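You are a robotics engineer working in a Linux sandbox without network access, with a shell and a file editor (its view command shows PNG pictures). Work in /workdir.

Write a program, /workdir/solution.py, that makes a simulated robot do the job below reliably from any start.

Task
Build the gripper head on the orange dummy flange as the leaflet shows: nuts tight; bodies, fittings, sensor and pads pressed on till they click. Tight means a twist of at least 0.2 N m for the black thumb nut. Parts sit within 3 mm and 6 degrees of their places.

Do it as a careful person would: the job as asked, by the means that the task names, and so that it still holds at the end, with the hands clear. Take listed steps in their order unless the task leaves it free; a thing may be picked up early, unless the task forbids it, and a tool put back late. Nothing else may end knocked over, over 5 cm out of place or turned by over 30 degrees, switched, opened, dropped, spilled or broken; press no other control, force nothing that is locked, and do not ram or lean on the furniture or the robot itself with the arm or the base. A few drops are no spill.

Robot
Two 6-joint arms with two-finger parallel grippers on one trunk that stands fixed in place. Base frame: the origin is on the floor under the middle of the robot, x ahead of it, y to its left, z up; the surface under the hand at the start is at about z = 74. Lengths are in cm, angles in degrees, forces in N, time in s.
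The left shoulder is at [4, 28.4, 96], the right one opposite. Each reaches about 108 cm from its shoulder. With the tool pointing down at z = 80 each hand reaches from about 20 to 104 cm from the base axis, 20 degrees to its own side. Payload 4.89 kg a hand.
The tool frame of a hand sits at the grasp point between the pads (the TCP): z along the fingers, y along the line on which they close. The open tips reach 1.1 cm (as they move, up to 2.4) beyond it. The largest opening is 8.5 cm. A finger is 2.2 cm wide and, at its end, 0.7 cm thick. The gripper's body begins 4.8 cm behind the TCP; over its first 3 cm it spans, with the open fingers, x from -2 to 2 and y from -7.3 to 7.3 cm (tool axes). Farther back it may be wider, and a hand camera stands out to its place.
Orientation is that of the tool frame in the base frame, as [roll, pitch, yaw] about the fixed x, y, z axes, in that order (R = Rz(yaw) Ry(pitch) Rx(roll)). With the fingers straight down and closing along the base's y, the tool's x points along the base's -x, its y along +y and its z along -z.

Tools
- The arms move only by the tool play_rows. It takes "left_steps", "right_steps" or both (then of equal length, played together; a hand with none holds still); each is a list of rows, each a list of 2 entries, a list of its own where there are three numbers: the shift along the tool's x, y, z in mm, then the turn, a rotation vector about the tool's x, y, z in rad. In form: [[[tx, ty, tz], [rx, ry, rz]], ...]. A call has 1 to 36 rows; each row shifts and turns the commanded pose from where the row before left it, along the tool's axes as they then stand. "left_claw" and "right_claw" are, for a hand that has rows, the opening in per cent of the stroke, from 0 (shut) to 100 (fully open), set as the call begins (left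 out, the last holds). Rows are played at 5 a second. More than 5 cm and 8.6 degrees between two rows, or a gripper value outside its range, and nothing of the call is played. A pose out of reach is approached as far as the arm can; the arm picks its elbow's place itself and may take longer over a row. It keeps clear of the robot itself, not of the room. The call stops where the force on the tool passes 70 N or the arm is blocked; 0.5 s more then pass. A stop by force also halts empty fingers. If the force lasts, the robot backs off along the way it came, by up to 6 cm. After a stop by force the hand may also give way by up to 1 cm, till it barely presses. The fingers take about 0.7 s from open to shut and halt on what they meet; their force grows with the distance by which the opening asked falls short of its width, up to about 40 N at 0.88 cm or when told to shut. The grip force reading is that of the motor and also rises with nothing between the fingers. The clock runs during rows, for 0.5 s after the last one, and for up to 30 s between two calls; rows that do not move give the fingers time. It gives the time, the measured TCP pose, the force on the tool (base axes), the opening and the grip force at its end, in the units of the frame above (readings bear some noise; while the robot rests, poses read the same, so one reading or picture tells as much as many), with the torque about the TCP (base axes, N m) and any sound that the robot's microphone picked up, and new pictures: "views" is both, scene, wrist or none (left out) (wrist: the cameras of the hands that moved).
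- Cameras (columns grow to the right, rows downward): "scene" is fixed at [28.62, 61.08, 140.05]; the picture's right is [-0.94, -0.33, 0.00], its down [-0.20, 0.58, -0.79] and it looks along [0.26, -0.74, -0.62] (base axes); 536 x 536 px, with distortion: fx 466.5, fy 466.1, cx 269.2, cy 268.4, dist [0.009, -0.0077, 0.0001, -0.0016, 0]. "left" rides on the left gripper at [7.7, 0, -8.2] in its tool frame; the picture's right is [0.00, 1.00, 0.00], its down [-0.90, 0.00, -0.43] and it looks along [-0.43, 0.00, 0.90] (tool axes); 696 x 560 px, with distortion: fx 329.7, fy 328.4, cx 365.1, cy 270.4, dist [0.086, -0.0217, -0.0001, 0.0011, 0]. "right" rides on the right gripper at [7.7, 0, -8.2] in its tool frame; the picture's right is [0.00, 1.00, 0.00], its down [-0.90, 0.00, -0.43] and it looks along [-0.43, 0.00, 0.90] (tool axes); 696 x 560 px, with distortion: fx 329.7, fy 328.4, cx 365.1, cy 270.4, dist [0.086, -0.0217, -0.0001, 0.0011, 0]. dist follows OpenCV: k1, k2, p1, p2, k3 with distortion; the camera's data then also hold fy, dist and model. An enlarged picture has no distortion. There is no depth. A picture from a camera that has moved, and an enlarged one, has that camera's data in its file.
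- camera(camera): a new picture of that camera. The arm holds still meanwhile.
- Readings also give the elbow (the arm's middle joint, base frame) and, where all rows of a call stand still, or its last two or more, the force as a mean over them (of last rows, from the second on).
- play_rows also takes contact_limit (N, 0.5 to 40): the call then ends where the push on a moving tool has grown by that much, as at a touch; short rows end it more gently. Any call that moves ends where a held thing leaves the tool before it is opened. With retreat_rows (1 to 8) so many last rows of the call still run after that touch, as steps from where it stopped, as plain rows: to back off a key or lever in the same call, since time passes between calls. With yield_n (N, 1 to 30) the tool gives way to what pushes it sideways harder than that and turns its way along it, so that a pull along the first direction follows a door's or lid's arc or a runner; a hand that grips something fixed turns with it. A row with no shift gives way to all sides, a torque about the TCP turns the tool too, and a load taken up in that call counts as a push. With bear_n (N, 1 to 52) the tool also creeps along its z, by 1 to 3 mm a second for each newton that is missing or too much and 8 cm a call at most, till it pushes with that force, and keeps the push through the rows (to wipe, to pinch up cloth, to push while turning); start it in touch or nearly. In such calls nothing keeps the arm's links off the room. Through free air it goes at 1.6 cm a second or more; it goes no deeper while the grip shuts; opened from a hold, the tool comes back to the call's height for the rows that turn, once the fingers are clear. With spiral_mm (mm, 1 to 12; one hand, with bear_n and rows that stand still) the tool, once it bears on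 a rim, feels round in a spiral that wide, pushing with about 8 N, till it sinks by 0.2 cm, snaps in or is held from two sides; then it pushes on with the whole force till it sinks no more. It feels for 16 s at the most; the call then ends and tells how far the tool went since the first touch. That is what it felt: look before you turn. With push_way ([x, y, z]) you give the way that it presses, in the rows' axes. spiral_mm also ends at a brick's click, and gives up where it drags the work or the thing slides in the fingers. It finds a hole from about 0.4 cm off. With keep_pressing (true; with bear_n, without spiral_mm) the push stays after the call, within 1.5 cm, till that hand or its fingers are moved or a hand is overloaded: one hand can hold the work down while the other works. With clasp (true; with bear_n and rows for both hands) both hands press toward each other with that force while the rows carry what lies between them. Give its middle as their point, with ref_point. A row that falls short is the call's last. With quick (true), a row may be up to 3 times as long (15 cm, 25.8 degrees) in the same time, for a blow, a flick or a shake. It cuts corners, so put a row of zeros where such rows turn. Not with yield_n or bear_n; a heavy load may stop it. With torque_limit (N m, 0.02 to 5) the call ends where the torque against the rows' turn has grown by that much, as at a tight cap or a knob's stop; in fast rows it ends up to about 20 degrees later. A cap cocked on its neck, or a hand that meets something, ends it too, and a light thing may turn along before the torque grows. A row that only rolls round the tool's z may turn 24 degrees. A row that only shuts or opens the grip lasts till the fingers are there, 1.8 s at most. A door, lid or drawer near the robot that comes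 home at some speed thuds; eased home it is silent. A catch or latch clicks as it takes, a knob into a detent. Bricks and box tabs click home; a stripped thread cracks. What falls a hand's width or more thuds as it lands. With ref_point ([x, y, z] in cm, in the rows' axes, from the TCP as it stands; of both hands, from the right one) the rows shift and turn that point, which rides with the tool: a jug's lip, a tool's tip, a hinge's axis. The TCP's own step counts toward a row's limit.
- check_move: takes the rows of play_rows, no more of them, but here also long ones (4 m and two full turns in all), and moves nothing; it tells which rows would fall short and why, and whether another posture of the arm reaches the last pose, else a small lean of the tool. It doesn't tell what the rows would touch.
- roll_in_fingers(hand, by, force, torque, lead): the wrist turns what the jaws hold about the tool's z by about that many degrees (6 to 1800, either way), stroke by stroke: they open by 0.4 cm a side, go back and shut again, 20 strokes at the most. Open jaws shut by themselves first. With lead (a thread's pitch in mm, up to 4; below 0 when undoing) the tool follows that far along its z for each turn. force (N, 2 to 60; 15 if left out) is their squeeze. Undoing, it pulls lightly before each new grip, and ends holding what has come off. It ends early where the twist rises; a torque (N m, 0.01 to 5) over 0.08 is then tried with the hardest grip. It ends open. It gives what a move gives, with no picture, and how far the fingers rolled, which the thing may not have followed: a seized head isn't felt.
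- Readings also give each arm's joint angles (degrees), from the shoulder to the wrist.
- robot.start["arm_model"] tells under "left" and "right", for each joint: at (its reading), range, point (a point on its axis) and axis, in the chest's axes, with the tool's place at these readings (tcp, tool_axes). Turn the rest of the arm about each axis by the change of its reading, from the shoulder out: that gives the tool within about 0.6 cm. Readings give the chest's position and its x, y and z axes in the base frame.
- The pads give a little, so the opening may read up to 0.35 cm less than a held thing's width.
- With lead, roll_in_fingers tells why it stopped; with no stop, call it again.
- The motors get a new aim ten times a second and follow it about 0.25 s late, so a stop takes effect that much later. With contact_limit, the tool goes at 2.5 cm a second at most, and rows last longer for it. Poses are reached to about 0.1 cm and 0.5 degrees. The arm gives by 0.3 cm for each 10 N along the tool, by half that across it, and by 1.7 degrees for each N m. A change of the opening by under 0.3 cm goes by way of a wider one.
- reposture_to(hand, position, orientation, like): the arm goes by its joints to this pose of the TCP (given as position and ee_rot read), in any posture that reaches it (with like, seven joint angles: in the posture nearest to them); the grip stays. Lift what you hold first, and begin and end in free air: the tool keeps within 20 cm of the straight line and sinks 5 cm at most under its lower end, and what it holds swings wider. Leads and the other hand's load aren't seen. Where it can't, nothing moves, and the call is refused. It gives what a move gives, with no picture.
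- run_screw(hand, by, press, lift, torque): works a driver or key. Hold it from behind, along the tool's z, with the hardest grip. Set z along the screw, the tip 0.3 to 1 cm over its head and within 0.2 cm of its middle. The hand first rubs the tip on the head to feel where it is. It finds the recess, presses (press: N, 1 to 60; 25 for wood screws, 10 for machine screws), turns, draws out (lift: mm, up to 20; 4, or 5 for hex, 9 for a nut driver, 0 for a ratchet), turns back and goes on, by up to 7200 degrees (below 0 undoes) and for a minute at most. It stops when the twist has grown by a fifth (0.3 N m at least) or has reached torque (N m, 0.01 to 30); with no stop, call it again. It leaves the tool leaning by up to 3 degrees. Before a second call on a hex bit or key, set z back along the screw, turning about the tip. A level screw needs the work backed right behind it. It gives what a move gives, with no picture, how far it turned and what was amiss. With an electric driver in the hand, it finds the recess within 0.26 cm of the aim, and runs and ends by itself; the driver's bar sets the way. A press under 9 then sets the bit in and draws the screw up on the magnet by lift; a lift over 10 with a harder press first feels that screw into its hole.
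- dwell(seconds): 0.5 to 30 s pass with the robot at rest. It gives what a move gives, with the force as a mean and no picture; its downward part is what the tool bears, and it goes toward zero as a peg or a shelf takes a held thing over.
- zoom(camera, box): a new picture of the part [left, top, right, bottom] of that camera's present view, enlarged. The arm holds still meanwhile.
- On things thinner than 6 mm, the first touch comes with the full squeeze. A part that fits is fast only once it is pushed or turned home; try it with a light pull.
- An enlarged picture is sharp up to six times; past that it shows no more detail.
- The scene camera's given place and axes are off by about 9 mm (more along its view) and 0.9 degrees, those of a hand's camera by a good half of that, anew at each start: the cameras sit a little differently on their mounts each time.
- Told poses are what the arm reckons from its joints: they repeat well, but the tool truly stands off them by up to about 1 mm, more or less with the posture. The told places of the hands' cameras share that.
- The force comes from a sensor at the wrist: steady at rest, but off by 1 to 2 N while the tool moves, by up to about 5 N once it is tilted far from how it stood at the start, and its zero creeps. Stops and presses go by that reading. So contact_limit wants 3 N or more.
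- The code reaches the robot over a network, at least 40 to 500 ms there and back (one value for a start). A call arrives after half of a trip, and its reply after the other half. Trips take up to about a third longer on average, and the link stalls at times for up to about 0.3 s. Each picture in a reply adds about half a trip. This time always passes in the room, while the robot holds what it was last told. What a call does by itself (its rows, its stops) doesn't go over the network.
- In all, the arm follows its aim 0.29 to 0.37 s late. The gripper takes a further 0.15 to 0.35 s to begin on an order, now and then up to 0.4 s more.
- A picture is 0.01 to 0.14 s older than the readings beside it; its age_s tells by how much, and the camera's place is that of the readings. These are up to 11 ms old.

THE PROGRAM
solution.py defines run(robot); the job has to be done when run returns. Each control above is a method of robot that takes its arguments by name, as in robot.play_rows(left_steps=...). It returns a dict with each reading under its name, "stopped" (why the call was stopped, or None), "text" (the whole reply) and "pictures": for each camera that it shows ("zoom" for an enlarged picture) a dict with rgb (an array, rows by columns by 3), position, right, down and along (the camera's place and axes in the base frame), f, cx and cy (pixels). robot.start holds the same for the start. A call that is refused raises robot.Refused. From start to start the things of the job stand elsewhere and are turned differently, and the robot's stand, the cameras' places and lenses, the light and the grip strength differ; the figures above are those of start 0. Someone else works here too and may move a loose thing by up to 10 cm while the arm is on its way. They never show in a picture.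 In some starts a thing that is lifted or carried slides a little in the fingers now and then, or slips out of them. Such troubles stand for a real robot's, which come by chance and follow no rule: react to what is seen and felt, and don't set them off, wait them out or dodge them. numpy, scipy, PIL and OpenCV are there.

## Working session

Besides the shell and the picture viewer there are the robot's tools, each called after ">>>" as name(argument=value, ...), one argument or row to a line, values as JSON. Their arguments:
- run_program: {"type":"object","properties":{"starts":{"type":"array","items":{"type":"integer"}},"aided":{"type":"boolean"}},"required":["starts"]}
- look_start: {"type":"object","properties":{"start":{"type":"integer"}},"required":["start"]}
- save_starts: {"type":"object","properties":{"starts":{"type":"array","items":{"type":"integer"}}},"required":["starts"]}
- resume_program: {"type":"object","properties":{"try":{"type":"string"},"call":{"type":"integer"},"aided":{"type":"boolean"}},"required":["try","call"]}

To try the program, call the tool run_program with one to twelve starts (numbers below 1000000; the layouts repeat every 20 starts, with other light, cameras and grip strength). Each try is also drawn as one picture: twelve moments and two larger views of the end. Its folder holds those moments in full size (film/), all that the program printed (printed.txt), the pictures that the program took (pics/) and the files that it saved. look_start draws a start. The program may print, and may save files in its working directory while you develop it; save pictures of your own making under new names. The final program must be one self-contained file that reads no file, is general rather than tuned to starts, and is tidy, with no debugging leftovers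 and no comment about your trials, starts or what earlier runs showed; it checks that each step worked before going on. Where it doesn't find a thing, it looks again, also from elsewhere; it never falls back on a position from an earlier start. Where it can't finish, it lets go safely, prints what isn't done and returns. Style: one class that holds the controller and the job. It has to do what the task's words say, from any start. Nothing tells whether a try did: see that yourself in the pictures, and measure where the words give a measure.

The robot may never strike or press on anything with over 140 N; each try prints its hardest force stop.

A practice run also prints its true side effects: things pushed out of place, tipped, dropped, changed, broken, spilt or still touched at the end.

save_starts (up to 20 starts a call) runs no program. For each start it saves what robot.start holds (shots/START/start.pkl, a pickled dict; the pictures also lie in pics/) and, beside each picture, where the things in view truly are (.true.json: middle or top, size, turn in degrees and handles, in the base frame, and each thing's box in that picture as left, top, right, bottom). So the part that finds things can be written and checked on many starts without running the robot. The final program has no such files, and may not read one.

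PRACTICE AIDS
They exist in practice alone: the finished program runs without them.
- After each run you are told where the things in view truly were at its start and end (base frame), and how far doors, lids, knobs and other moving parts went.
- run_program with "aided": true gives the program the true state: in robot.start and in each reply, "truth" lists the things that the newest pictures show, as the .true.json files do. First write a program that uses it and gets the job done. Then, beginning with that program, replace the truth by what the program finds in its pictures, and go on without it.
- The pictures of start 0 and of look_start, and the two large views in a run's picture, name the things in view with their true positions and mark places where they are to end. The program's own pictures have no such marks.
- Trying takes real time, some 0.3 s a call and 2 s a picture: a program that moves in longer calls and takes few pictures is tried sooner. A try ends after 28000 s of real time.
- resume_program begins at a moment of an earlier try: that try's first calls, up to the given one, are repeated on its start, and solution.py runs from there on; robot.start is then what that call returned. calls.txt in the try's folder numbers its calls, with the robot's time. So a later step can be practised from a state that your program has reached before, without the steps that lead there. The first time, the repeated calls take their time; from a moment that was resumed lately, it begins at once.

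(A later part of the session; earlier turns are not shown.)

```bash
cd /workdir && sed -n '/^296 /,/^== 318/p' runs/019_start136/log.txt | cut -c1-200; sed -n '/^42[0-9] /,/^46[0-9] /p' runs/019_start122/log.txt | cut -c1-200;  sed -n '/^229 /,/^245 /p' runs/019_start134/log.txt | cut -c1-200; sed -n 306,312p runs/019_start136/calls.txt | cut -c1-300
```

```text
296 682s r  step=1 [94.3 -21.9 85.9] F[-0.3 0.4 -0.4] g3.40  
297 686s r  cont=5 step=16 [94.3 -21.9 78.4] F[-0.6 0.2 -0.5] g3.40  
298 687s r  step=1 claw=0.0 [94.3 -21.9 78.5] F[-0.2 0.8 -0.4] g1.52  
299 691s r  cont=20 step=8 [94.4 -21.9 86.0] F[-0.3 0.4 -0.5] g1.52  
300 692s r  step=2 [93.0 -21.6 90.3] F[-0.1 0.2 -0.6] g1.52  
301 694s r  step=4 claw=47.29 [90.4 -20.9 98.9] F[-0.2 0.4 -1.6] g4.00  
302 695s r  step=3 [90.5 -21.0 99.0] F[-0.5 0.4 -0.5] g4.00  
303 696s r  step=2 [90.4 -20.9 102.0] F[-0.7 0.7 -0.5] g4.00  
304 698s r  step=1 claw=0.0 [90.4 -20.9 102.0] F[-0.4 0.8 -0.5] g0.00  
   PROVOKED fitting 2 14 [3.5 -8.8 27.8]
!! the part slipped out of the fingers
305 699s r  cont=20 step=5 [90.3 -21.0 103.0] F[0.0 0.2 -0.3] g0.00  
306 702s r  step=8 claw=100.0 [93.4 -28.4 91.3] F[0.4 0.3 -0.1] g8.53  
307 704s r  step=7 claw=100.0 [93.2 -29.8 90.7] F[1.0 0.9 -0.5] g8.53  
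308 707s r  step=11 claw=100.0 [92.8 -26.9 91.8] F[0.9 0.9 -0.5] g8.53  
309 711s r  step=17 [35.7 -31.9 104.4] F[0.3 0.4 -0.2] g8.53  
310 716s l  step=23 claw=100.0 [80.1 -21.3 93.0] F[-1.8 3.6 1.0] g8.53  
312 722s l  step=21 [35.9 31.8 108.2] F[-0.4 -0.1 0.1] g8.53  
313 726s r  step=17 claw=100.0 [82.7 -20.6 91.3] F[-1.7 2.0 -0.4] g8.53  
314 730s r  step=15 [35.7 -31.9 104.4] F[-0.6 0.3 -0.6] g8.53  
315 735s l  step=22 claw=100.0 [82.7 -17.7 94.3] F[-1.4 2.3 0.8] g8.53  
317 737s l  step=7 claw=100.0 [89.3 -10.2 93.0] F[-1.5 0.6 0.5] g8.53  
    * found fitting v74 at [92.1 -21.1 76.1] lean 0 e 0.75 x 0.96 c 0.77 L 14
== 318 fitting fitting lean 0 right cost 13 w 1.58 slopes 0,0 from [92.1 -21.1 76.1]
420 1013s r  step=1 [45.8 12.0 81.6] F[0.4 1.4 1.7] g3.38  
421 1016s r  cont=5 step=15 [51.6 12.0 76.8] F[-0.2 1.4 2.2] g3.38  
422 1018s r  step=1 claw=0.0 [51.6 12.0 76.8] F[-0.2 1.7 1.9] g1.58  
423 1022s r  cont=20 step=8 [51.6 12.0 84.3] F[0.8 1.9 1.9] g1.58  
424 1030s r  step=31 [43.1 0.2 91.9] F[1.2 0.4 1.2] g1.58  
    * held jaw v108 d [0.00 -0.02 0.01] r [0.1 -0.1 -0.1] e 0.72 x 0.75 c 1.00 L 14
    * host body v108 d [-0.17 0.04 0.07] r [0.0 -0.0 -0.0] e 0.89 x 0.97 c 1.00 L 25
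426 1033s r  cont=6 step=6 [43.3 0.3 88.8] F[1.2 0.6 1.4] g1.58  
    * held jaw v109 d [-0.01 -0.02 0.03] r [0.1 -0.1 -0.1] e 0.78 x 0.82 c 1.00 L 17
    * host body v109 d [-0.17 0.06 0.06] r [0.1 -0.1 0.1] e 0.78 x 0.90 c 1.00 L 23
428 1038s r  cont=4 step=19 off[0.07 0.05 0.16] F[1.9 1.7 3.3] g1.58 STOP row 19: the force 
429 1040s r  step=1 claw=28.24 off[0.07 0.05 0.16] F[1.5 1.5 2.2] g2.38  
430 1043s r  cont=20 step=6 off[0.06 0.05 5.16] F[0.6 1.5 1.3] g2.41  
    * done jaw v110 d [-0.04 -0.03 -0.09] r [-0.4 -0.1 -0.4] e 0.93 x 0.90 c 1.00 L 19
== 431 pad pad lean 0 left cost 39 w 1.5 slopes 15,15 from [29.6 -36.5 75.3]
432 1049s r  step=11 [35.9 -32.0 107.9] F[1.0 -1.2 0.7] g2.38  
!! there is no way to the part
433 1052s l  cont=20 step=5 [35.9 31.9 112.1] F[1.6 -0.3 -0.1] g2.38  
434 1055s l  step=8 claw=100.0 [39.0 23.8 94.1] F[1.4 1.0 1.8] g8.53  
436 1057s l  step=5 claw=100.0 [32.6 27.3 95.2] F[1.5 0.3 1.1] g8.53  
438 1060s l  step=8 claw=100.0 [39.1 39.3 94.5] F[1.3 0.0 -0.7] g8.53  
== 439 pad pad lean 0 left cost 39 w 1.5 slopes 15,15 from [29.6 -36.5 75.3]
!! there is no way to the part
440 1067s l  cont=20 step=5 [39.3 40.7 98.2] F[1.9 -0.7 -0.9] g8.53  
441 1070s l  step=9 claw=100.0 [38.1 32.9 94.5] F[1.2 0.9 1.5] g8.53  
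443 1072s l  step=6 claw=100.0 [36.0 40.8 95.7] F[1.7 0.0 -0.2] g8.53  
445 1074s l  step=6 claw=100.0 [38.1 48.5 94.5] F[2.1 -1.1 -0.6] g8.53  
== 446 pad pad lean 0 left cost 46 w 1.5 slopes 15,15 from [29.6 -36.5 75.3]
!! there is no way to the part
447 1081s l  cont=20 step=5 [38.2 49.9 98.2] F[1.7 -1.1 -1.2] g8.53  
448 1084s l  step=9 claw=100.0 [37.1 42.5 94.7] F[2.1 0.8 1.7] g8.53  
450 1086s l  step=6 claw=100.0 [34.7 50.4 95.7] F[1.7 -0.4 0.2] g8.53  
452 1089s l  step=7 claw=100.0 [41.2 58.0 94.2] F[2.1 -0.5 -0.5] g8.53  
== 453 pad pad lean 0 left cost 50 w 1.5 slopes 15,15 from [29.6 -36.5 75.3]
454 1100s l  step=36 claw=38.82 [27.6 -35.6 85.3] F[1.6 0.5 0.6] g3.31  
    * take pad v120 d [0.03 -0.09 -0.03] r [-0.4 -0.1 0.3] e 0.57 x 0.96 c 1.00 L 17
456 1101s l  step=1 [27.3 -35.6 85.5] F[1.8 0.2 0.2] g3.31  
457 1105s l  cont=5 step=15 [29.0 -36.2 78.3] F[1.3 -0.2 0.6] g3.31  
458 1107s l  step=1 claw=0.0 [29.0 -36.2 78.3] F[1.3 0.2 0.9] g1.48  
459 1111s l  cont=20 step=8 [27.2 -35.6 85.6] F[1.4 0.4 -0.3] g1.48  
!! there is no way to carry the part
460 1116s l  cont=20 step=5 [26.2 -35.3 89.4] F[2.1 -0.1 -0.1] g1.48  
229 532s l  step=1 claw=0.0 [41.2 -18.4 91.1] F[0.4 1.1 -0.4] g0.00  
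   PROVOKED fitting 6 13 [-5.9 -6.2 16.8]
!! the part slipped out of the fingers
230 534s l  cont=20 step=5 [41.2 -18.3 95.0] F[0.8 0.8 -0.7] g0.00  
231 538s l  step=15 [36.3 31.9 108.0] F[0.8 0.4 -0.4] g0.00  
232 540s r  step=7 claw=100.0 [44.1 -25.0 94.5] F[-0.7 0.2 1.0] g8.51  
234 543s r  step=8 claw=100.0 [33.5 -17.4 94.5] F[-0.7 0.3 0.2] g8.51  
236 545s r  step=8 claw=100.0 [44.1 -9.7 93.9] F[0.0 0.4 -1.1] g8.51  
    * found fitting v51 at [37.2 -20.6 75.1] lean 89 e 0.70 x 0.69 c 0.92 L 54
== 237 fitting fitting lean 0 left cost 32 w 1.58 slopes 15,15 from [27.1 -38.6 76.1]
238 555s r  step=8 [35.9 -32.0 107.8] F[-0.1 0.4 -0.3] g8.51  
!! there is no way to the part
239 558s l  cont=20 step=5 [36.4 31.9 111.9] F[0.7 0.8 -0.3] g0.00  
240 561s l  step=8 claw=100.0 [39.4 23.8 94.0] F[0.7 0.8 0.1] g8.51  
242 563s l  step=5 claw=100.0 [32.7 27.2 95.1] F[0.2 0.8 -0.5] g8.51  
244 565s l  step=8 claw=100.0 [39.1 39.3 94.5] F[0.2 0.6 0.2] g8.51  
== 245 fitting fitting lean 0 left cost 36 w 1.58 slopes 30,30 from [27.1 -38.6 76.1]
246 578s l  step=24 claw=39.76 [25.8 -34.2 84.9] F[0.6 1.2 0.5] g3.34  
    * take fitting v55 d [-0.03 0.03 0.03] r [-0.0 -0.1 -0.6] e 0.86 x 0.92 c 0.97 L 21
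248 579s l  step=1 [25.9 -34.2 85.0] F[0.8 1.2 0.2] g3.34  
249 583s l  cont=5 step=15 [27.0 -37.9 78.5] F[0.1 1.5 0.5] g3.34  
250 585s l  step=1 claw=0.0 [27.0 -37.9 78.5] F[0.6 1.4 0.4] g1.52  
251 589s l  cont=20 step=8 [27.0 -37.9 86.0] F[0.2 1.2 -0.6] g1.52  
252 593s l  step=16 [46.6 -18.7 88.9] F[0.3 1.3 -0.7] g1.52  
    * held fitting v56 d [-0.06 0.00 -0.04] r [-7.2 0.1 -13.5] e 0.80 x 0.71 c 0.63 L 19
    * host beam v56 d [-0.06 0.09 0.01] r [0.2 -0.1 0.2] e 0.92 x 0.80 c 0.96 L 28
254 598s l  cont=6 step=6 [46.6 -18.8 85.7] F[0.5 1.3 -0.2] g1.52  
    * held fitting v57 d [-0.05 0.00 -0.05] r [-7.2 0.2 -13.5] e 0.80 x 0.74 c 0.57 L 19
    * host beam v57 d [0.12 -0.01 -0.32] r [-0.3 -0.7 0.0] e 0.31 x 0.38 c 0.92 L 30
256 602s l  cont=6 step=2 [46.5 -18.5 85.9] F[0.3 1.3 -0.4] g1.52  
    * held fitting v58 d [-0.05 0.00 -0.04] r [-7.2 0.1 -13.5] e 0.78 x 0.74 c 0.58 L 19
    * host beam v58 d [0.16 0.06 -0.36] r [0.1 -0.6 0.5] e 0.40 x 0.38 c 0.91 L 30
258 608s l  cont=4 step=17 off[-0.04 0.00 0.81] F[0.1 1.2 0.6] g1.52 STOP row 14: the force 
259 610s l  cont=7 step=18 off[-0.04 0.02 0.81] F[0.6 1.4 0.8] g1.52 STOP row 8: the force 
260 612s l  step=4 off[-0.05 0.05 1.41] F[0.3 0.7 -0.3] g1.52  
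    * held fitting v59 d [-0.05 0.01 -0.05] r [-7.3 0.1 -13.4] e 0.82 x 0.74 c 0.60 L 19
    * host beam v59 d [-0.04 0.10 -0.01] r [0.2 -0.1 0.0] e 0.87 x 0.83 c 0.98 L 31
262 616s l  cont=6 step=2 off[0.28 -0.39 1.23] F[0.0 1.8 -0.2] g1.52  
    * held fitting v60 d [-0.05 0.01 -0.05] r [-7.3 0.1 -13.4] e 0.80 x 0.76 c 0.57 L 19
    * host beam v60 d [0.22 0.03 -0.46] r [-0.2 -0.7 0.3] e 0.65 x 0.58 c 0.91 L 29
264 620s l  cont=6 step=2 off[-0.01 0.11 1.49] F[0.8 1.5 -0.5] g1.52  
    * held fitting v61 d [-0.05 0.01 -0.05] r [-7.3 0.1 -13.4] e 0.80 x 0.76 c 0.59 L 19
    * host beam v61 d [-0.03 0.08 -0.01] r [0.1 -0.0 -0.1] e 0.94 x 0.74 c 0.99 L 32
266 624s l  cont=6 step=2 off[0.36 -0.34 1.21] F[0.5 1.5 -0.3] g1.52  
    * held fitting v62 d [-0.05 0.01 -0.05] r [-7.3 0.1 -13.4] e 0.81 x 0.72 c 0.58 L 19
    * host beam v62 d [-0.02 0.14 -0.05] r [0.5 -0.4 0.8] e 0.23 x 0.34 c 0.95 L 30
268 629s l  cont=4 step=17 off[-0.02 -0.04 0.97] F[0.4 0.7 0.9] g1.52 STOP row 11: the force 
269 630s l  step=3 off[-0.02 -0.04 1.43] F[0.7 1.3 -0.7] g1.52  
    * held fitting v63 d [-0.05 0.01 -0.04] r [-7.3 0.1 -13.4] e 0.79 x 0.74 c 0.60 L 19
    * host beam v63 d [0.17 0.03 -0.39] r [-0.1 -0.7 0.3] e 0.46 x 0.49 c 0.91 L 30
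271 634s l  cont=6 step=2 off[-0.18 0.21 1.64] F[0.6 1.1 -0.7] g1.52  
    * held fitting v64 d [-0.05 0.01 -0.05] r [-7.4 0.1 -13.3] e 0.80 x 0.76 c 0.60 L 19
    * host beam v64 d [-0.04 0.09 0.00] r [0.2 -0.0 -0.0] e 0.90 x 0.75 c 0.98 L 31
273 638s l  cont=6 step=2 off[0.10 -0.07 1.42] F[0.4 1.5 -0.1] g1.52  
    * held fitting v65 d [-0.05 0.01 -0.05] r [-7.4 0.1 -13.3] e 0.81 x 0.72 c 0.57 L 19
    * host beam v65 d [-0.05 0.13 0.00] r [0.4 -0.2 0.5] e 0.69 x 0.75 c 0.98 L 31
275 644s l  cont=4 step=17 off[0.10 -0.12 0.08] F[0.5 1.1 -0.3] g1.52 STOP row 17: the force heard: snap
276 646s l  step=1 claw=28.0 off[0.11 -0.14 0.18] F[0.4 1.3 0.1] g2.36  
277 649s l  cont=20 step=6 off[0.10 -0.09 5.11] F[0.7 1.6 -0.4] g2.36  
    * done fitting v66 d [-0.09 0.02 -0.03] r [3.3 -0.2 6.3] e 0.79 x 0.89 c 0.95 L 19
== 278 fitting fitting lean 89 right cost 97 w 1.58 slopes 1,1 from [37.2 -20.6 75.1] DETOUR
279 659s l  step=16 [35.9 31.9 108.1] F[0.8 0.9 -0.1] g2.36  
280 662s r  step=10 claw=39.76 [38.2 -20.3 84.4] F[-0.2 -0.5 0.2] g3.38  
    * take fitting v67 d [0.04 0.06 0.02] r [-0.3 0.5 -0.1] e 0.81 x 0.64 c 0.99 L 19
282 663s r  step=1 [38.2 -20.3 84.5] F[-0.1 -0.6 -0.4] g3.38  
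283 667s r  cont=5 step=15 [38.3 -20.3 77.0] F[-0.2 0.4 0.4] g3.38  
284 668s r  step=1 claw=0.0 [38.3 -20.3 77.0] F[-0.1 0.2 0.3] g1.56  
285 672s r  cont=20 step=8 [38.3 -20.3 84.5] F[-0.5 -0.3 -0.5] g1.56  
286 678s r  step=22 [54.6 11.3 78.9] F[-0.4 -0.1 0.0] g1.56  
    * held fitting v68 d [0.04 0.01 0.07] r [-5.0 0.2 0.2] e 0.59 x 0.57 c 0.92 L 19
288 682s r  cont=6 step=4 [54.6 11.3 77.4] F[-0.1 -0.2 0.2] g1.56  
    * held fitting v69 d [0.04 0.00 0.07] r [-5.0 0.2 0.2] e 0.66 x 0.63 c 0.90 L 19
290 687s r  cont=4 step=12 [54.7 11.3 77.0] F[-0.1 -0.3 -0.1] g1.56 STOP row 7: the force 
291 688s r  step=1 claw=28.0 [54.7 11.3 77.0] F[0.1 -0.2 0.1] g2.39  
292 692s r  cont=20 step=6 [54.6 11.2 82.0] F[0.1 -0.7 -0.1] g2.39  
293 695s r  step=15 claw=100.0 [56.7 5.4 94.7] F[-1.2 0.3 0.8] g8.51  
295 698s r  step=8 claw=100.0 [46.0 13.3 94.4] F[-0.6 0.6 0.6] g8.51  
297 700s r  step=7 claw=100.0 [56.7 16.9 95.2] F[-0.4 -0.3 -0.8] g8.51  
    * found fitting v72 at [53.8 12.0 75.1] lean 89 e 0.68 x 0.67 c 0.96 L 53
== 298 fitting fitting lean 89 right cost 60 w 1.58 slopes 29,60 from [53.8 12.0 75.1]
299 707s r  step=14 claw=39.76 [58.1 7.9 83.5] F[-0.7 -0.3 1.2] g3.38  
    * take fitting v73 d [-0.06 -0.02 0.05] r [-0.1 0.6 -0.2] e 0.85 x 0.57 c 1.00 L 16
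!! the part is not where it was
301 710s r  cont=20 step=5 [58.0 7.9 87.5] F[-0.9 -0.5 0.4] g3.38  
302 713s r  step=12 claw=100.0 [60.9 1.3 94.7] F[-1.2 -0.3 0.8] g8.51  
304 716s r  step=8 claw=100.0 [50.4 9.0 94.4] F[-0.6 -0.1 0.5] g8.51  
306 718s r  step=7 claw=100.0 [61.0 12.5 95.3] F[0.0 -0.2 -0.4] g8.51  
    * found fitting v76 at [53.8 12.0 75.1] lean 90 e 0.72 x 0.66 c 0.97 L 53
== 307 fitting fitting lean 90 right cost 100 w 1.58 slopes 30,60 from [53.8 12.0 75.1]
308 725s r  step=13 claw=39.76 [58.2 7.9 83.4] F[-1.0 -0.3 0.8] g3.38  
    * take fitting v77 d [-0.09 0.07 0.05] r [-0.3 0.4 0.0] e 0.85 x 0.58 c 0.99 L 16
310 726s r  step=1 [58.2 7.8 83.3] F[-0.4 -0.5 1.1] g3.38  
311 730s r  cont=5 step=16 [55.5 10.5 76.9] F[-0.5 -0.6 0.7] g3.38  
312 731s r  step=1 claw=0.0 [55.5 10.5 76.9] F[-0.3 -0.8 0.7] g1.56  
313 735s r  cont=20 step=8 [55.4 10.4 84.4] F[-0.4 -0.7 0.5] g1.56  
314 740s r  step=21 [45.1 -5.2 88.6] F[-1.9 1.2 1.2] g1.56  
    * held fitting v78 d [-0.02 0.02 0.04] r [-4.4 0.0 -2.3] e 0.79 x 0.60 c 0.49 L 16
    * host beam v78 d [-0.09 -0.05 0.03] r [-0.9 0.0 -0.4] e 0.92 x 0.90 c 1.00 L 43
316 745s r  cont=6 step=6 [45.0 -5.2 85.5] F[-1.6 0.6 1.8] g1.56  
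    * held fitting v79 d [-0.02 0.02 0.04] r [-4.4 0.0 -2.3] e 0.74 x 0.57 c 0.41 L 16
    * host beam v79 d [-0.09 -0.02 0.01] r [-0.2 0.1 -0.3] e 0.96 x 0.84 c 1.00 L 40
318 752s r  cont=4 step=17 off[0.13 0.06 0.11] F[-1.3 0.8 1.2] g1.56 STOP row 17: the force heard: snap
319 753s r  step=1 claw=28.0 off[0.14 0.04 0.21] F[-1.8 0.8 1.7] g2.39  
320 756s r  cont=20 step=6 off[0.14 0.05 5.17] F[-1.7 0.6 1.1] g2.39  
    * done fitting v80 d [-0.05 0.01 -0.03] r [3.9 0.5 2.8] e 0.85 x 0.77 c 0.99 L 17
== 321 sensor sensor lean 0 right cost 23 w 1.3 slopes 15,15 from [41.0 -52.0 77.3]
322 764s r  step=25 claw=36.47 [41.8 -49.8 86.9] F[0.4 0.2 -0.6] g3.12  
    * take sensor v81 d [-0.16 -0.02 0.06] r [-0.2 0.0 -1.0] e 0.88 x 0.97 c 1.00 L 20
324 765s r  step=1 [41.7 -50.0 86.7] F[0.3 -0.1 -0.5] g3.12  
325 769s r  cont=5 step=16 [41.1 -51.9 79.5] F[0.0 -0.4 -0.4] g3.12  
326 770s r  step=1 claw=0.0 [41.1 -51.9 79.5] F[0.0 -0.6 -0.4] g1.25  
327 774s r  cont=20 step=8 [41.1 -51.9 87.0] F[-0.1 0.2 -0.8] g1.25  
328 782s r  step=31 [47.0 -12.3 89.7] F[-0.4 -0.4 0.9] g1.25  
    * held sensor v82 d [0.03 -0.00 -0.06] r [-4.1 0.4 -14.3] e 0.71 x 0.53 c 0.91 L 16
    * host beam v82 d [-0.06 -0.02 -0.02] r [-0.0 0.0 -0.2] e 1.00 x 0.57 c 0.99 L 20
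330 786s r  cont=6 step=6 [47.0 -12.2 86.6] F[-0.8 -0.4 0.8] g1.25  
    * held sensor v83 d [0.04 0.01 -0.09] r [-3.9 0.4 -14.5] e 0.74 x 0.64 c 0.92 L 17
    * host beam v83 d [-0.06 -0.01 -0.02] r [0.0 0.0 -0.2] e 0.97 x 0.57 c 0.99 L 16
332 793s r  cont=4 step=17 off[0.10 0.09 0.06] F[0.2 0.6 -2.2] g1.25 STOP row 16: the force heard: snap
333 794s r  step=1 claw=24.71 off[0.09 0.10 0.18] F[-0.8 -0.3 0.9] g2.13  
334 797s r  cont=20 step=6 off[0.05 0.06 5.10] F[-0.5 -0.2 0.5] g2.13  
    * done sensor v84 d [-0.03 0.01 -0.08] r [0.1 -0.0 0.2] e 0.90 x 0.88 c 1.00 L 19
== 335 jaw jaw lean 0 right cost 12 w 1.6 slopes 0,0 from [32.6 -25.4 76.5]
336 803s r  step=13 claw=40.0 [32.7 -25.4 86.5] F[-0.1 0.0 0.4] g3.46  
    * take jaw v85 d [0.05 0.02 0.03] r [-0.0 -0.1 -0.5] e 0.92 x 0.97 c 1.00 L 21
338 804s r  step=1 [32.6 -25.2 86.5] F[-0.3 0.1 0.1] g3.46  
339 808s r  cont=5 step=15 [32.6 -25.3 79.0] F[-0.4 -0.2 0.1] g3.46  
340 809s r  step=1 claw=0.0 [32.6 -25.3 79.0] F[-0.5 -0.4 0.4] g1.60  
341 813s r  cont=20 step=8 [32.6 -25.3 86.5] F[-0.3 0.0 -0.5] g1.60  
342 815s r  step=5 [43.1 -22.7 91.9] F[-0.7 -0.4 -1.2] g1.60  
343 816s r  step=3 claw=48.24 [48.7 -24.1 92.4] F[-0.1 -0.5 0.0] g4.07  
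344 818s r  step=3 [48.7 -24.1 92.4] F[-0.3 0.0 0.1] g4.07  
345 819s r  step=2 [48.7 -24.2 95.4] F[-0.3 -0.7 -1.0] g4.07  
346 820s r  step=1 claw=0.0 [48.7 -24.2 95.3] F[-0.3 -0.2 -0.7] g0.00  
   PROVOKED jaw 5 8 [1.6 -12.2 21.1]
!! the part slipped out of the fingers
347 823s r  cont=20 step=5 [48.7 -24.2 99.4] F[-0.7 -0.5 -0.7] g0.00  
348 825s r  step=6 claw=100.0 [52.5 -29.4 99.6] F[-1.3 -0.6 1.3] g8.47  
350 827s r  step=8 claw=100.0 [44.2 -23.4 100.2] F[-0.5 0.0 -0.1] g8.47  
352 830s r  step=8 claw=100.0 [52.5 -17.7 99.1] F[-0.2 0.2 -1.7] g8.47  
< truncated lines 207-687 >
...1.8 93.7] F[-2.0 0.3 2.3] g1.52  
    * held pad v219 d [-0.01 0.00 -0.02] r [-0.1 -0.2 0.1] e 0.78 x 0.50 c 1.00 L 14
    * host jaw v219 d [0.02 0.04 0.05] r [0.1 -0.0 -0.0] e 0.65 x 0.51 c 1.00 L 9
769 1715s r  cont=6 step=6 [45.3 -1.7 90.5] F[-2.1 -0.1 2.9] g1.52  
    * held pad v220 d [-0.00 0.00 -0.02] r [-0.1 -0.2 0.1] e 0.70 x 0.54 c 1.00 L 14
    * host jaw v220 d [0.02 0.05 0.04] r [0.5 -0.0 -0.4] e 0.43 x 0.42 c 0.98 L 5
771 1719s r  cont=4 step=21 off[0.14 0.00 1.82] F[-2.2 0.4 3.9] g1.52 STOP row 9: the force 
772 1720s r  step=3 off[0.14 0.00 2.22] F[-2.2 0.0 2.2] g1.52  
    * held pad v221 d [-0.01 0.00 -0.01] r [-0.1 -0.2 0.1] e 0.68 x 0.57 c 1.00 L 14
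    * host jaw v221 d [0.02 -0.05 0.04] r [0.0 0.0 -0.0] e 0.56 x 0.47 c 0.72 L 4
774 1724s r  cont=4 step=21 off[0.02 0.06 1.81] F[-2.0 -0.1 3.1] g1.52 STOP row 11: the force 
775 1725s r  step=3 off[0.07 0.15 2.22] F[-2.0 0.1 2.2] g1.52  
    * held pad v222 d [-0.01 0.00 -0.01] r [-0.1 -0.2 0.1] e 0.64 x 0.54 c 1.00 L 14
    * host jaw v222 d [0.03 0.07 0.04] r [0.4 0.0 -0.2] e 0.36 x 0.51 c 0.85 L 5
777 1729s r  cont=4 step=21 off[0.08 -0.11 1.81] F[-1.9 -0.1 3.4] g1.52 STOP row 10: the force 
778 1731s r  step=3 off[0.06 -0.12 2.31] F[-2.0 0.4 1.8] g1.52  
    * held pad v223 d [-0.01 0.00 -0.01] r [-0.1 -0.2 0.1] e 0.72 x 0.52 c 1.00 L 14
    * host jaw v223 d [0.03 0.05 0.04] r [0.1 0.0 -0.1] e 0.61 x 0.38 c 0.83 L 3
780 1734s r  cont=4 step=21 off[0.00 0.20 1.82] F[-2.1 0.1 3.8] g1.52 STOP row 9: the force 
781 1735s r  step=3 off[0.02 0.19 2.27] F[-1.6 0.1 2.4] g1.52  
    * held pad v224 d [-0.01 0.01 -0.01] r [-0.1 -0.2 0.1] e 0.68 x 0.48 c 1.00 L 14
    * host jaw v224 d [0.02 0.03 0.04] r [-0.0 0.1 0.0] e 0.60 x 0.51 c 1.00 L 6
783 1739s r  cont=4 step=21 off[-0.01 -0.02 1.81] F[-2.3 0.0 3.7] g1.48 STOP row 9: the force 
784 1740s r  step=3 off[-0.00 -0.00 2.24] F[-2.0 0.3 2.9] g1.48  
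    * held pad v225 d [-0.01 0.00 -0.01] r [-0.1 -0.2 0.1] e 0.71 x 0.48 c 1.00 L 14
    * host jaw v225 d [0.02 0.14 0.05] r [-0.1 0.1 0.1] e 0.90 x 0.60 c 0.79 L 4
786 1744s r  cont=4 step=21 off[0.22 0.02 1.82] F[-1.9 -0.1 3.1] g1.48 STOP row 10: the force 
787 1746s r  step=3 off[0.20 0.01 2.27] F[-2.4 0.1 2.1] g1.48  
    * held pad v226 d [-0.01 0.01 -0.01] r [-0.2 -0.2 0.2] e 0.73 x 0.46 c 1.00 L 14
    * host jaw v226 d [0.03 0.13 0.05] r [0.2 0.0 -0.1] e 0.89 x 0.66 c 1.00 L 4
789 1749s r  cont=4 step=21 off[-0.05 0.09 1.83] F[-2.3 0.2 3.8] g1.48 STOP row 9: the force 
790 1750s r  step=3 off[-0.05 0.07 2.22] F[-2.3 -0.2 2.0] g1.48  
    * held pad v227 d [-0.00 0.01 -0.02] r [-0.2 -0.2 0.2] e 0.71 x 0.48 c 1.00 L 14
    * host jaw v227 d [0.03 0.03 0.05] r [0.3 0.0 -0.2] e 0.56 x 0.39 c 0.94 L 5
792 1754s r  cont=4 step=21 off[0.13 0.06 1.82] F[-1.9 0.2 4.0] g1.48 STOP row 9: the force 
793 1756s r  step=3 off[0.13 0.04 2.21] F[-2.2 0.3 2.3] g1.48  
    * held pad v228 d [-0.01 0.00 -0.01] r [-0.1 -0.2 0.1] e 0.68 x 0.53 c 1.00 L 14
    * host jaw v228 d [0.03 -0.04 0.04] r [-0.6 -0.0 0.3] e 0.64 x 0.49 c 1.00 L 4
795 1759s r  cont=4 step=21 off[0.07 -0.08 1.81] F[-2.3 0.4 3.0] g1.48 STOP row 10: the force 
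796 1761s r  step=3 off[0.05 -0.11 2.27] F[-1.8 -0.1 2.4] g1.48  
    * held pad v229 d [-0.00 0.01 -0.02] r [-0.1 -0.2 0.1] e 0.68 x 0.51 c 1.00 L 14
    * host jaw v229 d [0.02 0.03 0.04] r [0.2 0.0 -0.1] e 0.54 x 0.32 c 0.83 L 4
798 1764s r  cont=4 step=21 off[0.08 0.20 1.84] F[-1.8 -0.2 4.1] g1.48 STOP row 10: the force 
799 1766s r  step=3 off[0.07 0.21 2.30] F[-2.2 0.4 1.7] g1.48  
    * held pad v230 d [-0.00 0.01 -0.02] r [-0.1 -0.2 0.1] e 0.73 x 0.52 c 1.00 L 14
    * host jaw v230 d [0.02 0.04 0.04] r [0.1 0.1 -0.0] e 0.66 x 0.52 c 1.00 L 5
801 1769s r  cont=4 step=21 off[0.02 -0.02 1.83] F[-1.7 -0.1 3.3] g1.48 STOP row 9: the force 
802 1770s r  step=3 off[-0.00 -0.03 2.31] F[-1.9 0.2 2.3] g1.48  
    * held pad v231 d [-0.00 0.01 -0.02] r [-0.1 -0.2 0.1] e 0.70 x 0.50 c 1.00 L 14
    * host jaw v231 d [0.02 0.03 0.04] r [0.1 0.1 -0.0] e 0.50 x 0.37 c 0.75 L 4
804 1774s r  cont=4 step=21 off[0.12 -0.06 1.84] F[-2.0 0.1 3.7] g1.48 STOP row 9: the force 
805 1775s r  step=3 off[0.13 -0.04 2.31] F[-2.2 0.1 2.2] g1.48  
    * held pad v232 d [-0.01 0.01 -0.01] r [-0.1 -0.2 0.1] e 0.65 x 0.50 c 1.00 L 14
    * host jaw v232 d [0.02 0.02 0.04] r [0.4 -0.0 -0.2] e 0.49 x 0.35 c 0.87 L 4
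807 1779s r  cont=4 step=21 off[-0.03 0.16 1.83] F[-2.5 0.4 3.5] g1.48 STOP row 9: the force 
808 1780s r  step=3 off[-0.02 0.16 2.23] F[-2.3 0.0 2.0] g1.48  
    * held pad v233 d [-0.01 0.01 -0.00] r [-0.1 -0.2 0.1] e 0.69 x 0.50 c 1.00 L 14
    * host jaw v233 d [-0.00 0.13 0.02] r [-0.0 0.2 -0.0] e 0.75 x 0.59 c 0.86 L 5
810 1784s r  cont=4 step=21 off[0.16 0.15 1.82] F[-2.4 0.0 3.3] g1.48 STOP row 9: the force 
811 1786s r  step=3 off[0.15 0.15 2.27] F[-2.0 0.2 2.1] g1.48  
    * held pad v234 d [-0.01 0.00 -0.01] r [-0.1 -0.2 0.1] e 0.72 x 0.53 c 1.00 L 14
    * host jaw v234 d [0.01 0.13 0.03] r [-0.2 0.1 0.1] e 0.94 x 0.61 c 0.95 L 4
813 1789s r  cont=4 step=21 off[-0.09 0.06 1.80] F[-1.9 0.2 3.4] g1.48 STOP row 9: the force 
814 1790s r  step=3 off[-0.04 0.05 2.27] F[-2.6 0.0 2.6] g1.48  
    * held pad v235 d [-0.01 0.01 -0.01] r [-0.1 -0.2 0.1] e 0.70 x 0.52 c 1.00 L 14
    * host jaw v235 d [0.02 -0.02 0.03] r [-0.1 0.0 0.1] e 0.52 x 0.36 c 0.93 L 4
816 1794s r  cont=4 step=21 off[0.19 0.05 1.82] F[-2.3 0.2 3.4] g1.48 STOP row 9: the force 
817 1795s r  step=3 off[0.21 0.04 2.28] F[-1.9 0.2 2.4] g1.48  
    * held pad v236 d [-0.00 0.01 -0.01] r [-0.1 -0.2 0.1] e 0.69 x 0.51 c 1.00 L 14
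    * host jaw v236 d [0.02 -0.01 0.04] r [-0.2 0.0 0.1] e 0.56 x 0.48 c 1.00 L 4
819 1799s r  cont=4 step=21 off[0.01 -0.12 1.82] F[-2.2 0.5 3.5] g1.48 STOP row 9: the force 
820 1800s r  step=3 off[0.03 -0.14 2.24] F[-1.4 0.1 2.2] g1.48  
    * held pad v237 d [-0.01 0.01 -0.01] r [-0.1 -0.2 0.1] e 0.68 x 0.49 c 1.00 L 14
    * host jaw v237 d [0.02 0.04 0.04] r [0.2 0.0 -0.1] e 0.47 x 0.28 c 1.00 L 4
822 1804s r  cont=4 step=21 off[0.16 -0.19 1.81] F[-2.2 0.1 3.1] g1.48 STOP row 10: the force 
823 1806s r  step=3 off[0.15 -0.18 2.20] F[-1.9 0.3 2.3] g1.48  
    * held pad v238 d [-0.01 0.01 -0.01] r [-0.1 -0.2 0.1] e 0.70 x 0.53 c 1.00 L 14
    * host jaw v238 d [0.02 0.03 0.04] r [0.2 0.0 -0.1] e 0.58 x 0.38 c 0.83 L 3
825 1809s r  cont=4 step=21 off[-0.05 0.31 1.81] F[-2.0 0.6 3.8] g1.48 STOP row 10: the force 
826 1811s r  step=3 off[-0.07 0.27 2.28] F[-2.4 -0.2 2.8] g1.48  
    * held pad v239 d [-0.01 0.01 -0.01] r [-0.1 -0.2 0.1] e 0.70 x 0.46 c 1.00 L 14
    * host jaw v239 d [0.03 0.14 0.05] r [-0.1 -0.0 0.1] e 0.86 x 0.69 c 0.94 L 7
828 1815s r  cont=4 step=21 off[0.17 0.20 1.84] F[-2.2 0.1 3.3] g1.48 STOP row 10: the force 
829 1816s r  step=3 off[0.17 0.20 2.22] F[-2.1 0.3 2.2] g1.48  
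    * held pad v240 d [-0.00 0.00 -0.02] r [-0.1 -0.2 0.1] e 0.69 x 0.50 c 1.00 L 14
    * host jaw v240 d [0.02 0.12 0.04] r [0.8 0.0 -0.5] e 0.85 x 0.64 c 0.85 L 4
831 1820s r  cont=4 step=21 off[-0.07 -0.01 1.83] F[-1.9 0.2 3.8] g1.48 STOP row 10: the force 
832 1821s r  step=3 off[-0.08 -0.00 2.25] F[-2.0 0.3 2.2] g1.48  
    * held pad v241 d [-0.01 0.00 -0.01] r [-0.1 -0.2 0.1] e 0.71 x 0.52 c 1.00 L 14
    * host jaw v241 d [0.01 0.12 0.02] r [0.3 0.1 -0.2] e 0.77 x 0.60 c 1.00 L 5
834 1825s r  cont=4 step=21 off[0.22 -0.04 1.83] F[-2.4 0.0 3.7] g1.48 STOP row 10: the force 
835 1826s r  step=3 off[0.24 -0.06 2.23] F[-2.2 0.3 1.9] g1.48  
    * held pad v242 d [-0.01 0.01 -0.01] r [-0.1 -0.1 0.1] e 0.72 x 0.49 c 1.00 L 14
    * host jaw v242 d [0.03 0.14 0.05] r [-0.1 0.0 0.0] e 0.90 x 0.61 c 0.81 L 3
837 1830s r  cont=4 step=21 off[-0.09 0.21 1.81] F[-1.9 0.0 3.5] g1.48 STOP row 9: the force 
838 1831s r  step=3 off[-0.07 0.21 2.27] F[-1.8 0.2 2.0] g1.48  
    * held pad v243 d [-0.01 0.00 -0.01] r [-0.1 -0.2 0.1] e 0.69 x 0.48 c 1.00 L 14
    * host jaw v243 d [0.02 0.15 0.03] r [0.1 0.1 -0.1] e 0.96 x 0.80 c 1.00 L 6
840 1835s r  cont=4 step=21 off[0.25 0.13 1.80] F[-2.5 -0.1 3.5] g1.48 STOP row 9: the force 
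841 1836s r  step=3 off[0.24 0.12 2.28] F[-2.5 0.4 2.5] g1.48  
    * held pad v244 d [-0.00 0.01 -0.02] r [-0.1 -0.2 0.1] e 0.69 x 0.47 c 1.00 L 14
    * host jaw v244 d [0.02 0.14 0.04] r [0.3 0.1 -0.2] e 0.91 x 0.61 c 1.00 L 4
843 1840s r  cont=4 step=21 off[0.05 -0.21 1.82] F[-1.9 0.2 3.7] g1.48 STOP row 9: the force 
844 1841s r  step=3 off[0.04 -0.21 2.22] F[-2.2 0.5 2.1] g1.48  
    * held pad v245 d [-0.00 0.01 -0.01] r [-0.1 -0.2 0.1] e 0.69 x 0.50 c 1.00 L 14
    * host jaw v245 d [0.03 -0.04 0.04] r [-0.4 0.0 0.2] e 0.61 x 0.43 c 1.00 L 3
846 1845s r  cont=4 step=21 off[0.03 0.29 1.82] F[-2.1 0.1 3.9] g1.48 STOP row 9: the force 
847 1846s r  step=3 off[0.04 0.29 2.26] F[-2.1 -0.1 2.0] g1.48  
    * held pad v246 d [-0.00 0.01 -0.02] r [-0.1 -0.2 0.1] e 0.67 x 0.50 c 1.00 L 14
    * host jaw v246 d [0.03 0.12 0.04] r [-0.1 0.0 0.1] e 0.60 x 0.59 c 0.89 L 7
849 1850s r  cont=4 step=21 off[-0.01 -0.10 1.83] F[-2.0 -0.1 4.3] g1.48 STOP row 9: the force 
850 1851s r  step=3 off[-0.05 -0.08 2.23] F[-2.4 0.3 2.6] g1.48  
    * held pad v247 d [-0.01 0.00 -0.01] r [-0.1 -0.2 0.1] e 0.66 x 0.50 c 1.00 L 14
    * host jaw v247 d [0.03 0.10 0.05] r [0.2 0.0 -0.2] e 0.41 x 0.49 c 0.83 L 4
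852 1855s r  cont=4 step=21 off[0.21 -0.16 1.83] F[-2.7 0.2 3.1] g1.48 STOP row 11: the force 
853 1856s r  step=3 off[0.20 -0.13 2.19] F[-2.2 -0.2 2.6] g1.48  
!! the part does not go in
854 1859s r  cont=20 step=5 [45.6 -1.9 94.5] F[-2.1 0.2 2.3] g1.48  
855 1867s r  step=36 [51.1 9.8 93.1] F[-0.2 0.0 0.1] g1.48  
856 1870s r  step=10 [55.7 12.1 81.4] F[0.0 -0.3 0.2] g1.48  
857 1875s r  cont=4 step=26 [55.7 12.1 77.4] F[0.1 -0.2 0.6] g1.48 STOP row 24: the force 
858 1876s r  step=1 claw=26.82 [55.7 12.1 77.4] F[-0.2 -0.5 -0.1] g2.28  
859 1879s r  cont=20 step=6 [55.7 12.1 82.3] F[0.0 -0.2 -0.6] g2.32  
860 1886s r  step=28 claw=100.0 [58.4 5.6 94.7] F[-1.1 0.4 1.1] g8.51  
862 1889s r  step=8 claw=100.0 [47.9 13.3 94.3] F[-0.5 0.9 0.9] g8.51  
864 1891s r  step=7 claw=100.0 [58.6 16.8 95.2] F[0.1 0.2 -0.5] g8.51  
    * found pad v250 at [53.9 12.1 75.4] lean 90 e 0.90 x 0.95 c 1.00 L 30
== 865 pad pad lean 90 left cost 93 w 1.5 slopes 45,45 from [53.9 12.1 75.4]
866 1898s r  step=16 [35.9 -31.8 108.1] F[0.5 0.0 0.2] g8.51  
867 1901s l  step=12 claw=38.82 [46.4 11.9 82.4] F[-1.7 0.2 -2.4] g3.27  
    * take pad v251 d [0.03 0.01 0.02] r [0.7 -1.1 0.4] e 0.63 x 0.97 c 0.95 L 16
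869 1902s l  step=1 [46.3 12.0 82.3] F[-1.5 -0.1 -2.6] g3.27  
870 1906s l  cont=5 step=16 [51.6 12.1 77.0] F[-1.8 -0.2 -2.6] g3.27  
871 1908s l  step=1 claw=0.0 [51.6 12.1 77.0] F[-1.5 0.0 -2.4] g1.52  
872 1912s l  cont=20 step=8 [51.5 12.1 84.5] F[-1.4 0.2 -3.0] g1.52  
873 1917s l  step=22 [45.2 -1.5 94.2] F[-0.5 -0.6 -2.0] g1.48  
    * slid pad v252 d [-0.12 0.02 0.06] r [0.1 0.9 -0.4] e 0.79 x 0.94 c 1.00 L 15
    * host jaw v252 d [0.01 0.09 0.01] r [0.1 0.0 -0.1] e 1.00 x 0.64 c 1.00 L 2
875 1920s l  cont=6 step=6 [45.4 -1.3 91.1] F[-0.4 -0.6 -1.2] g1.48  
    * held pad v253 d [-0.07 0.02 0.00] r [0.1 0.2 -0.3] e 0.75 x 0.94 c 1.00 L 14
    * host jaw v253 d [-0.01 0.10 -0.01] r [0.1 -0.0 -0.1] e 0.76 x 0.66 c 0.00 L 2
877 1926s l  cont=4 step=21 off[0.06 0.06 0.19] F[-0.3 -0.4 -0.5] g1.48 STOP row 21: the force heard: snap
878 1928s l  step=1 claw=22.35 off[0.06 0.06 0.19] F[-0.3 -0.5 -1.8] g1.94  
879 1930s l  cont=20 step=6 off[0.07 0.05 5.18] F[-0.4 -0.9 -1.8] g1.94  
    * done pad v254 d [0.15 -0.01 -0.18] r [0.7 -0.6 -1.0] e 0.55 x 0.95 c 1.00 L 17
881 1934s l  step=14 claw=100.0 [49.2 -1.4 100.1] F[-0.7 -0.9 -1.4] g8.51  
    * done pad v255 d [0.07 0.05 -0.23] r [0.6 -0.0 -0.5] e 0.59 x 0.95 c 1.00 L 18
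883 1936s l  step=3 claw=100.0 [52.5 -1.3 100.0] F[-0.5 -0.5 -1.3] g8.51  
    * done pad v256 d [-0.07 0.00 -0.41] r [0.4 -0.5 -0.0] e 0.52 x 0.95 c 1.00 L 18
885 1938s l  step=6 claw=100.0 [52.1 -6.9 100.4] F[0.0 -0.6 -1.5] g8.51  
887 1941s l  step=8 claw=100.0 [43.9 -1.2 101.7] F[-0.7 -0.3 -2.2] g8.51  
889 1944s l  step=8 claw=100.0 [52.2 4.8 101.5] F[-0.4 -0.4 -1.0] g8.51  
    * done pad v259 d [-0.11 -0.02 -0.06] r [0.4 0.4 0.3] e 0.68 x 0.95 c 1.00 L 53
    * done pad v259 d [-0.11 -0.02 -0.07] r [0.5 0.7 0.4] e 0.68 x 0.95 c 1.00 L 54
    * done pad v259 d [-0.12 -0.05 -0.17] r [0.5 -0.2 0.5] e 0.66 x 0.92 c 1.00 L 53
    * done pad v259 d [-0.12 -0.37 -1.00] r [0.7 -1.0 1.1] e 0.32 x 0.49 c 0.83 L 53
891 1948s l  step=11 [36.1 32.1 107.9] F[-0.3 -0.5 -1.4] g8.51  
892 1950s r  step=8 claw=100.0 [49.4 -23.2 100.1] F[-0.3 -0.2 0.3] g8.51  
    * done pad v260 d [0.02 -0.01 -0.11] r [-0.4 1.1 -0.3] e 0.58 x 0.92 c 1.00 L 18
894 1952s r  step=3 claw=100.0 [52.9 -23.4 100.1] F[-0.6 0.3 0.4] g8.51  
    * done pad v261 d [0.06 -0.00 -0.10] r [-0.2 0.7 -0.3] e 0.59 x 0.95 c 1.00 L 18
896 1954s r  step=6 claw=100.0 [51.1 -10.6 96.6] F[0.1 -0.2 0.3] g8.51  
    * done sensor v262 d [-0.04 -0.05 0.00] r [-0.0 -0.1 -0.0] e 0.86 x 0.85 c 1.00 L 13
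898 1956s r  step=5 claw=100.0 [50.9 -3.0 95.6] F[-0.2 0.1 0.4] g8.51  
    * done fitting v263 d [-0.08 0.01 -0.03] r [-0.4 0.3 0.7] e 0.86 x 0.96 c 0.95 L 16
900 1958s r  step=7 claw=100.0 [51.1 -18.3 95.5] F[0.2 0.7 0.6] g8.51  
    * done fitting v264 d [0.03 0.00 0.09] r [-0.2 -0.1 1.3] e 0.87 x 0.93 c 0.95 L 15
902 1961s r  step=6 claw=100.0 [51.1 -7.8 95.3] F[-0.1 -0.6 0.1] g8.51  
    * done nut v265 d [0.10 -0.02 -0.75] r [-0.2 -1.2 -0.3] e 0.70 x 0.65 c 1.00 L 10
904 1963s r  step=6 claw=100.0 [50.6 -13.8 96.7] F[-0.7 0.6 1.6] g8.51  
906 1966s r  step=8 claw=100.0 [42.4 -7.9 97.0] F[-0.8 0.7 0.5] g8.51  
908 1968s r  step=8 claw=100.0 [50.7 -2.3 95.6] F[0.4 0.4 -1.1] g8.51  
    * done nut v268 d [-0.00 -0.02 -0.04] r [0.2 0.0 -0.4] e 0.74 x 0.64 c 1.00 L 35
    * done nut v268 d [-0.01 -0.03 -0.04] r [0.2 -0.1 -0.3] e 0.74 x 0.64 c 1.00 L 35
    * done nut v268 d [0.07 -0.23 -0.86] r [0.6 -0.1 0.2] e 0.31 x 0.34 c 1.00 L 35
    * done nut v268 d [0.11 -0.37 -1.00] r [0.2 -0.1 -0.2] e 0.35 x 0.34 c 1.00 L 35
910 1971s r  step=6 claw=100.0 [51.0 -13.5 95.4] F[-0.3 0.1 0.1] g8.51  
    * done nut v269 d [0.10 -0.04 -0.58] r [-0.2 -1.0 0.3] e 0.54 x 0.63 c 1.00 L 10
912 1974s r  step=6 claw=100.0 [50.7 -19.6 96.5] F[-0.5 0.4 1.4] g8.51  
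914 1976s r  step=8 claw=100.0 [42.5 -13.6 97.1] F[-0.9 0.3 0.4] g8.51  
916 1979s r  step=8 claw=100.0 [50.7 -7.9 95.8] F[-0.1 0.3 -0.8] g8.51  
    * done nut v272 d [0.03 -0.03 -0.01] r [0.0 -0.1 -0.1] e 0.73 x 0.65 c 1.00 L 37
    * done nut v272 d [0.02 -0.03 -0.02] r [-0.1 -0.2 0.1] e 0.74 x 0.64 c 1.00 L 37
    * done nut v272 d [0.06 -0.25 -0.81] r [0.7 0.2 -0.2] e 0.35 x 0.33 c 1.00 L 37
    * done nut v272 d [0.12 -0.39 -0.96] r [0.3 -0.2 0.2] e 0.35 x 0.35 c 1.00 L 37
918 1982s r  step=10 claw=100.0 [36.0 -31.8 108.0] F[0.3 0.5 0.5] g8.51  
919 1983s l  step=2 claw=100.0 [36.1 32.0 107.9] F[-0.2 -0.7 -1.2] g8.51  
306 701.6 s play_rows
307 703.7 s play_rows
308 706.7 s play_rows
309 711.0 s play_rows
310 716.3 s play_rows
311 716.5 s zoom
312 721.6 s play_rows
```

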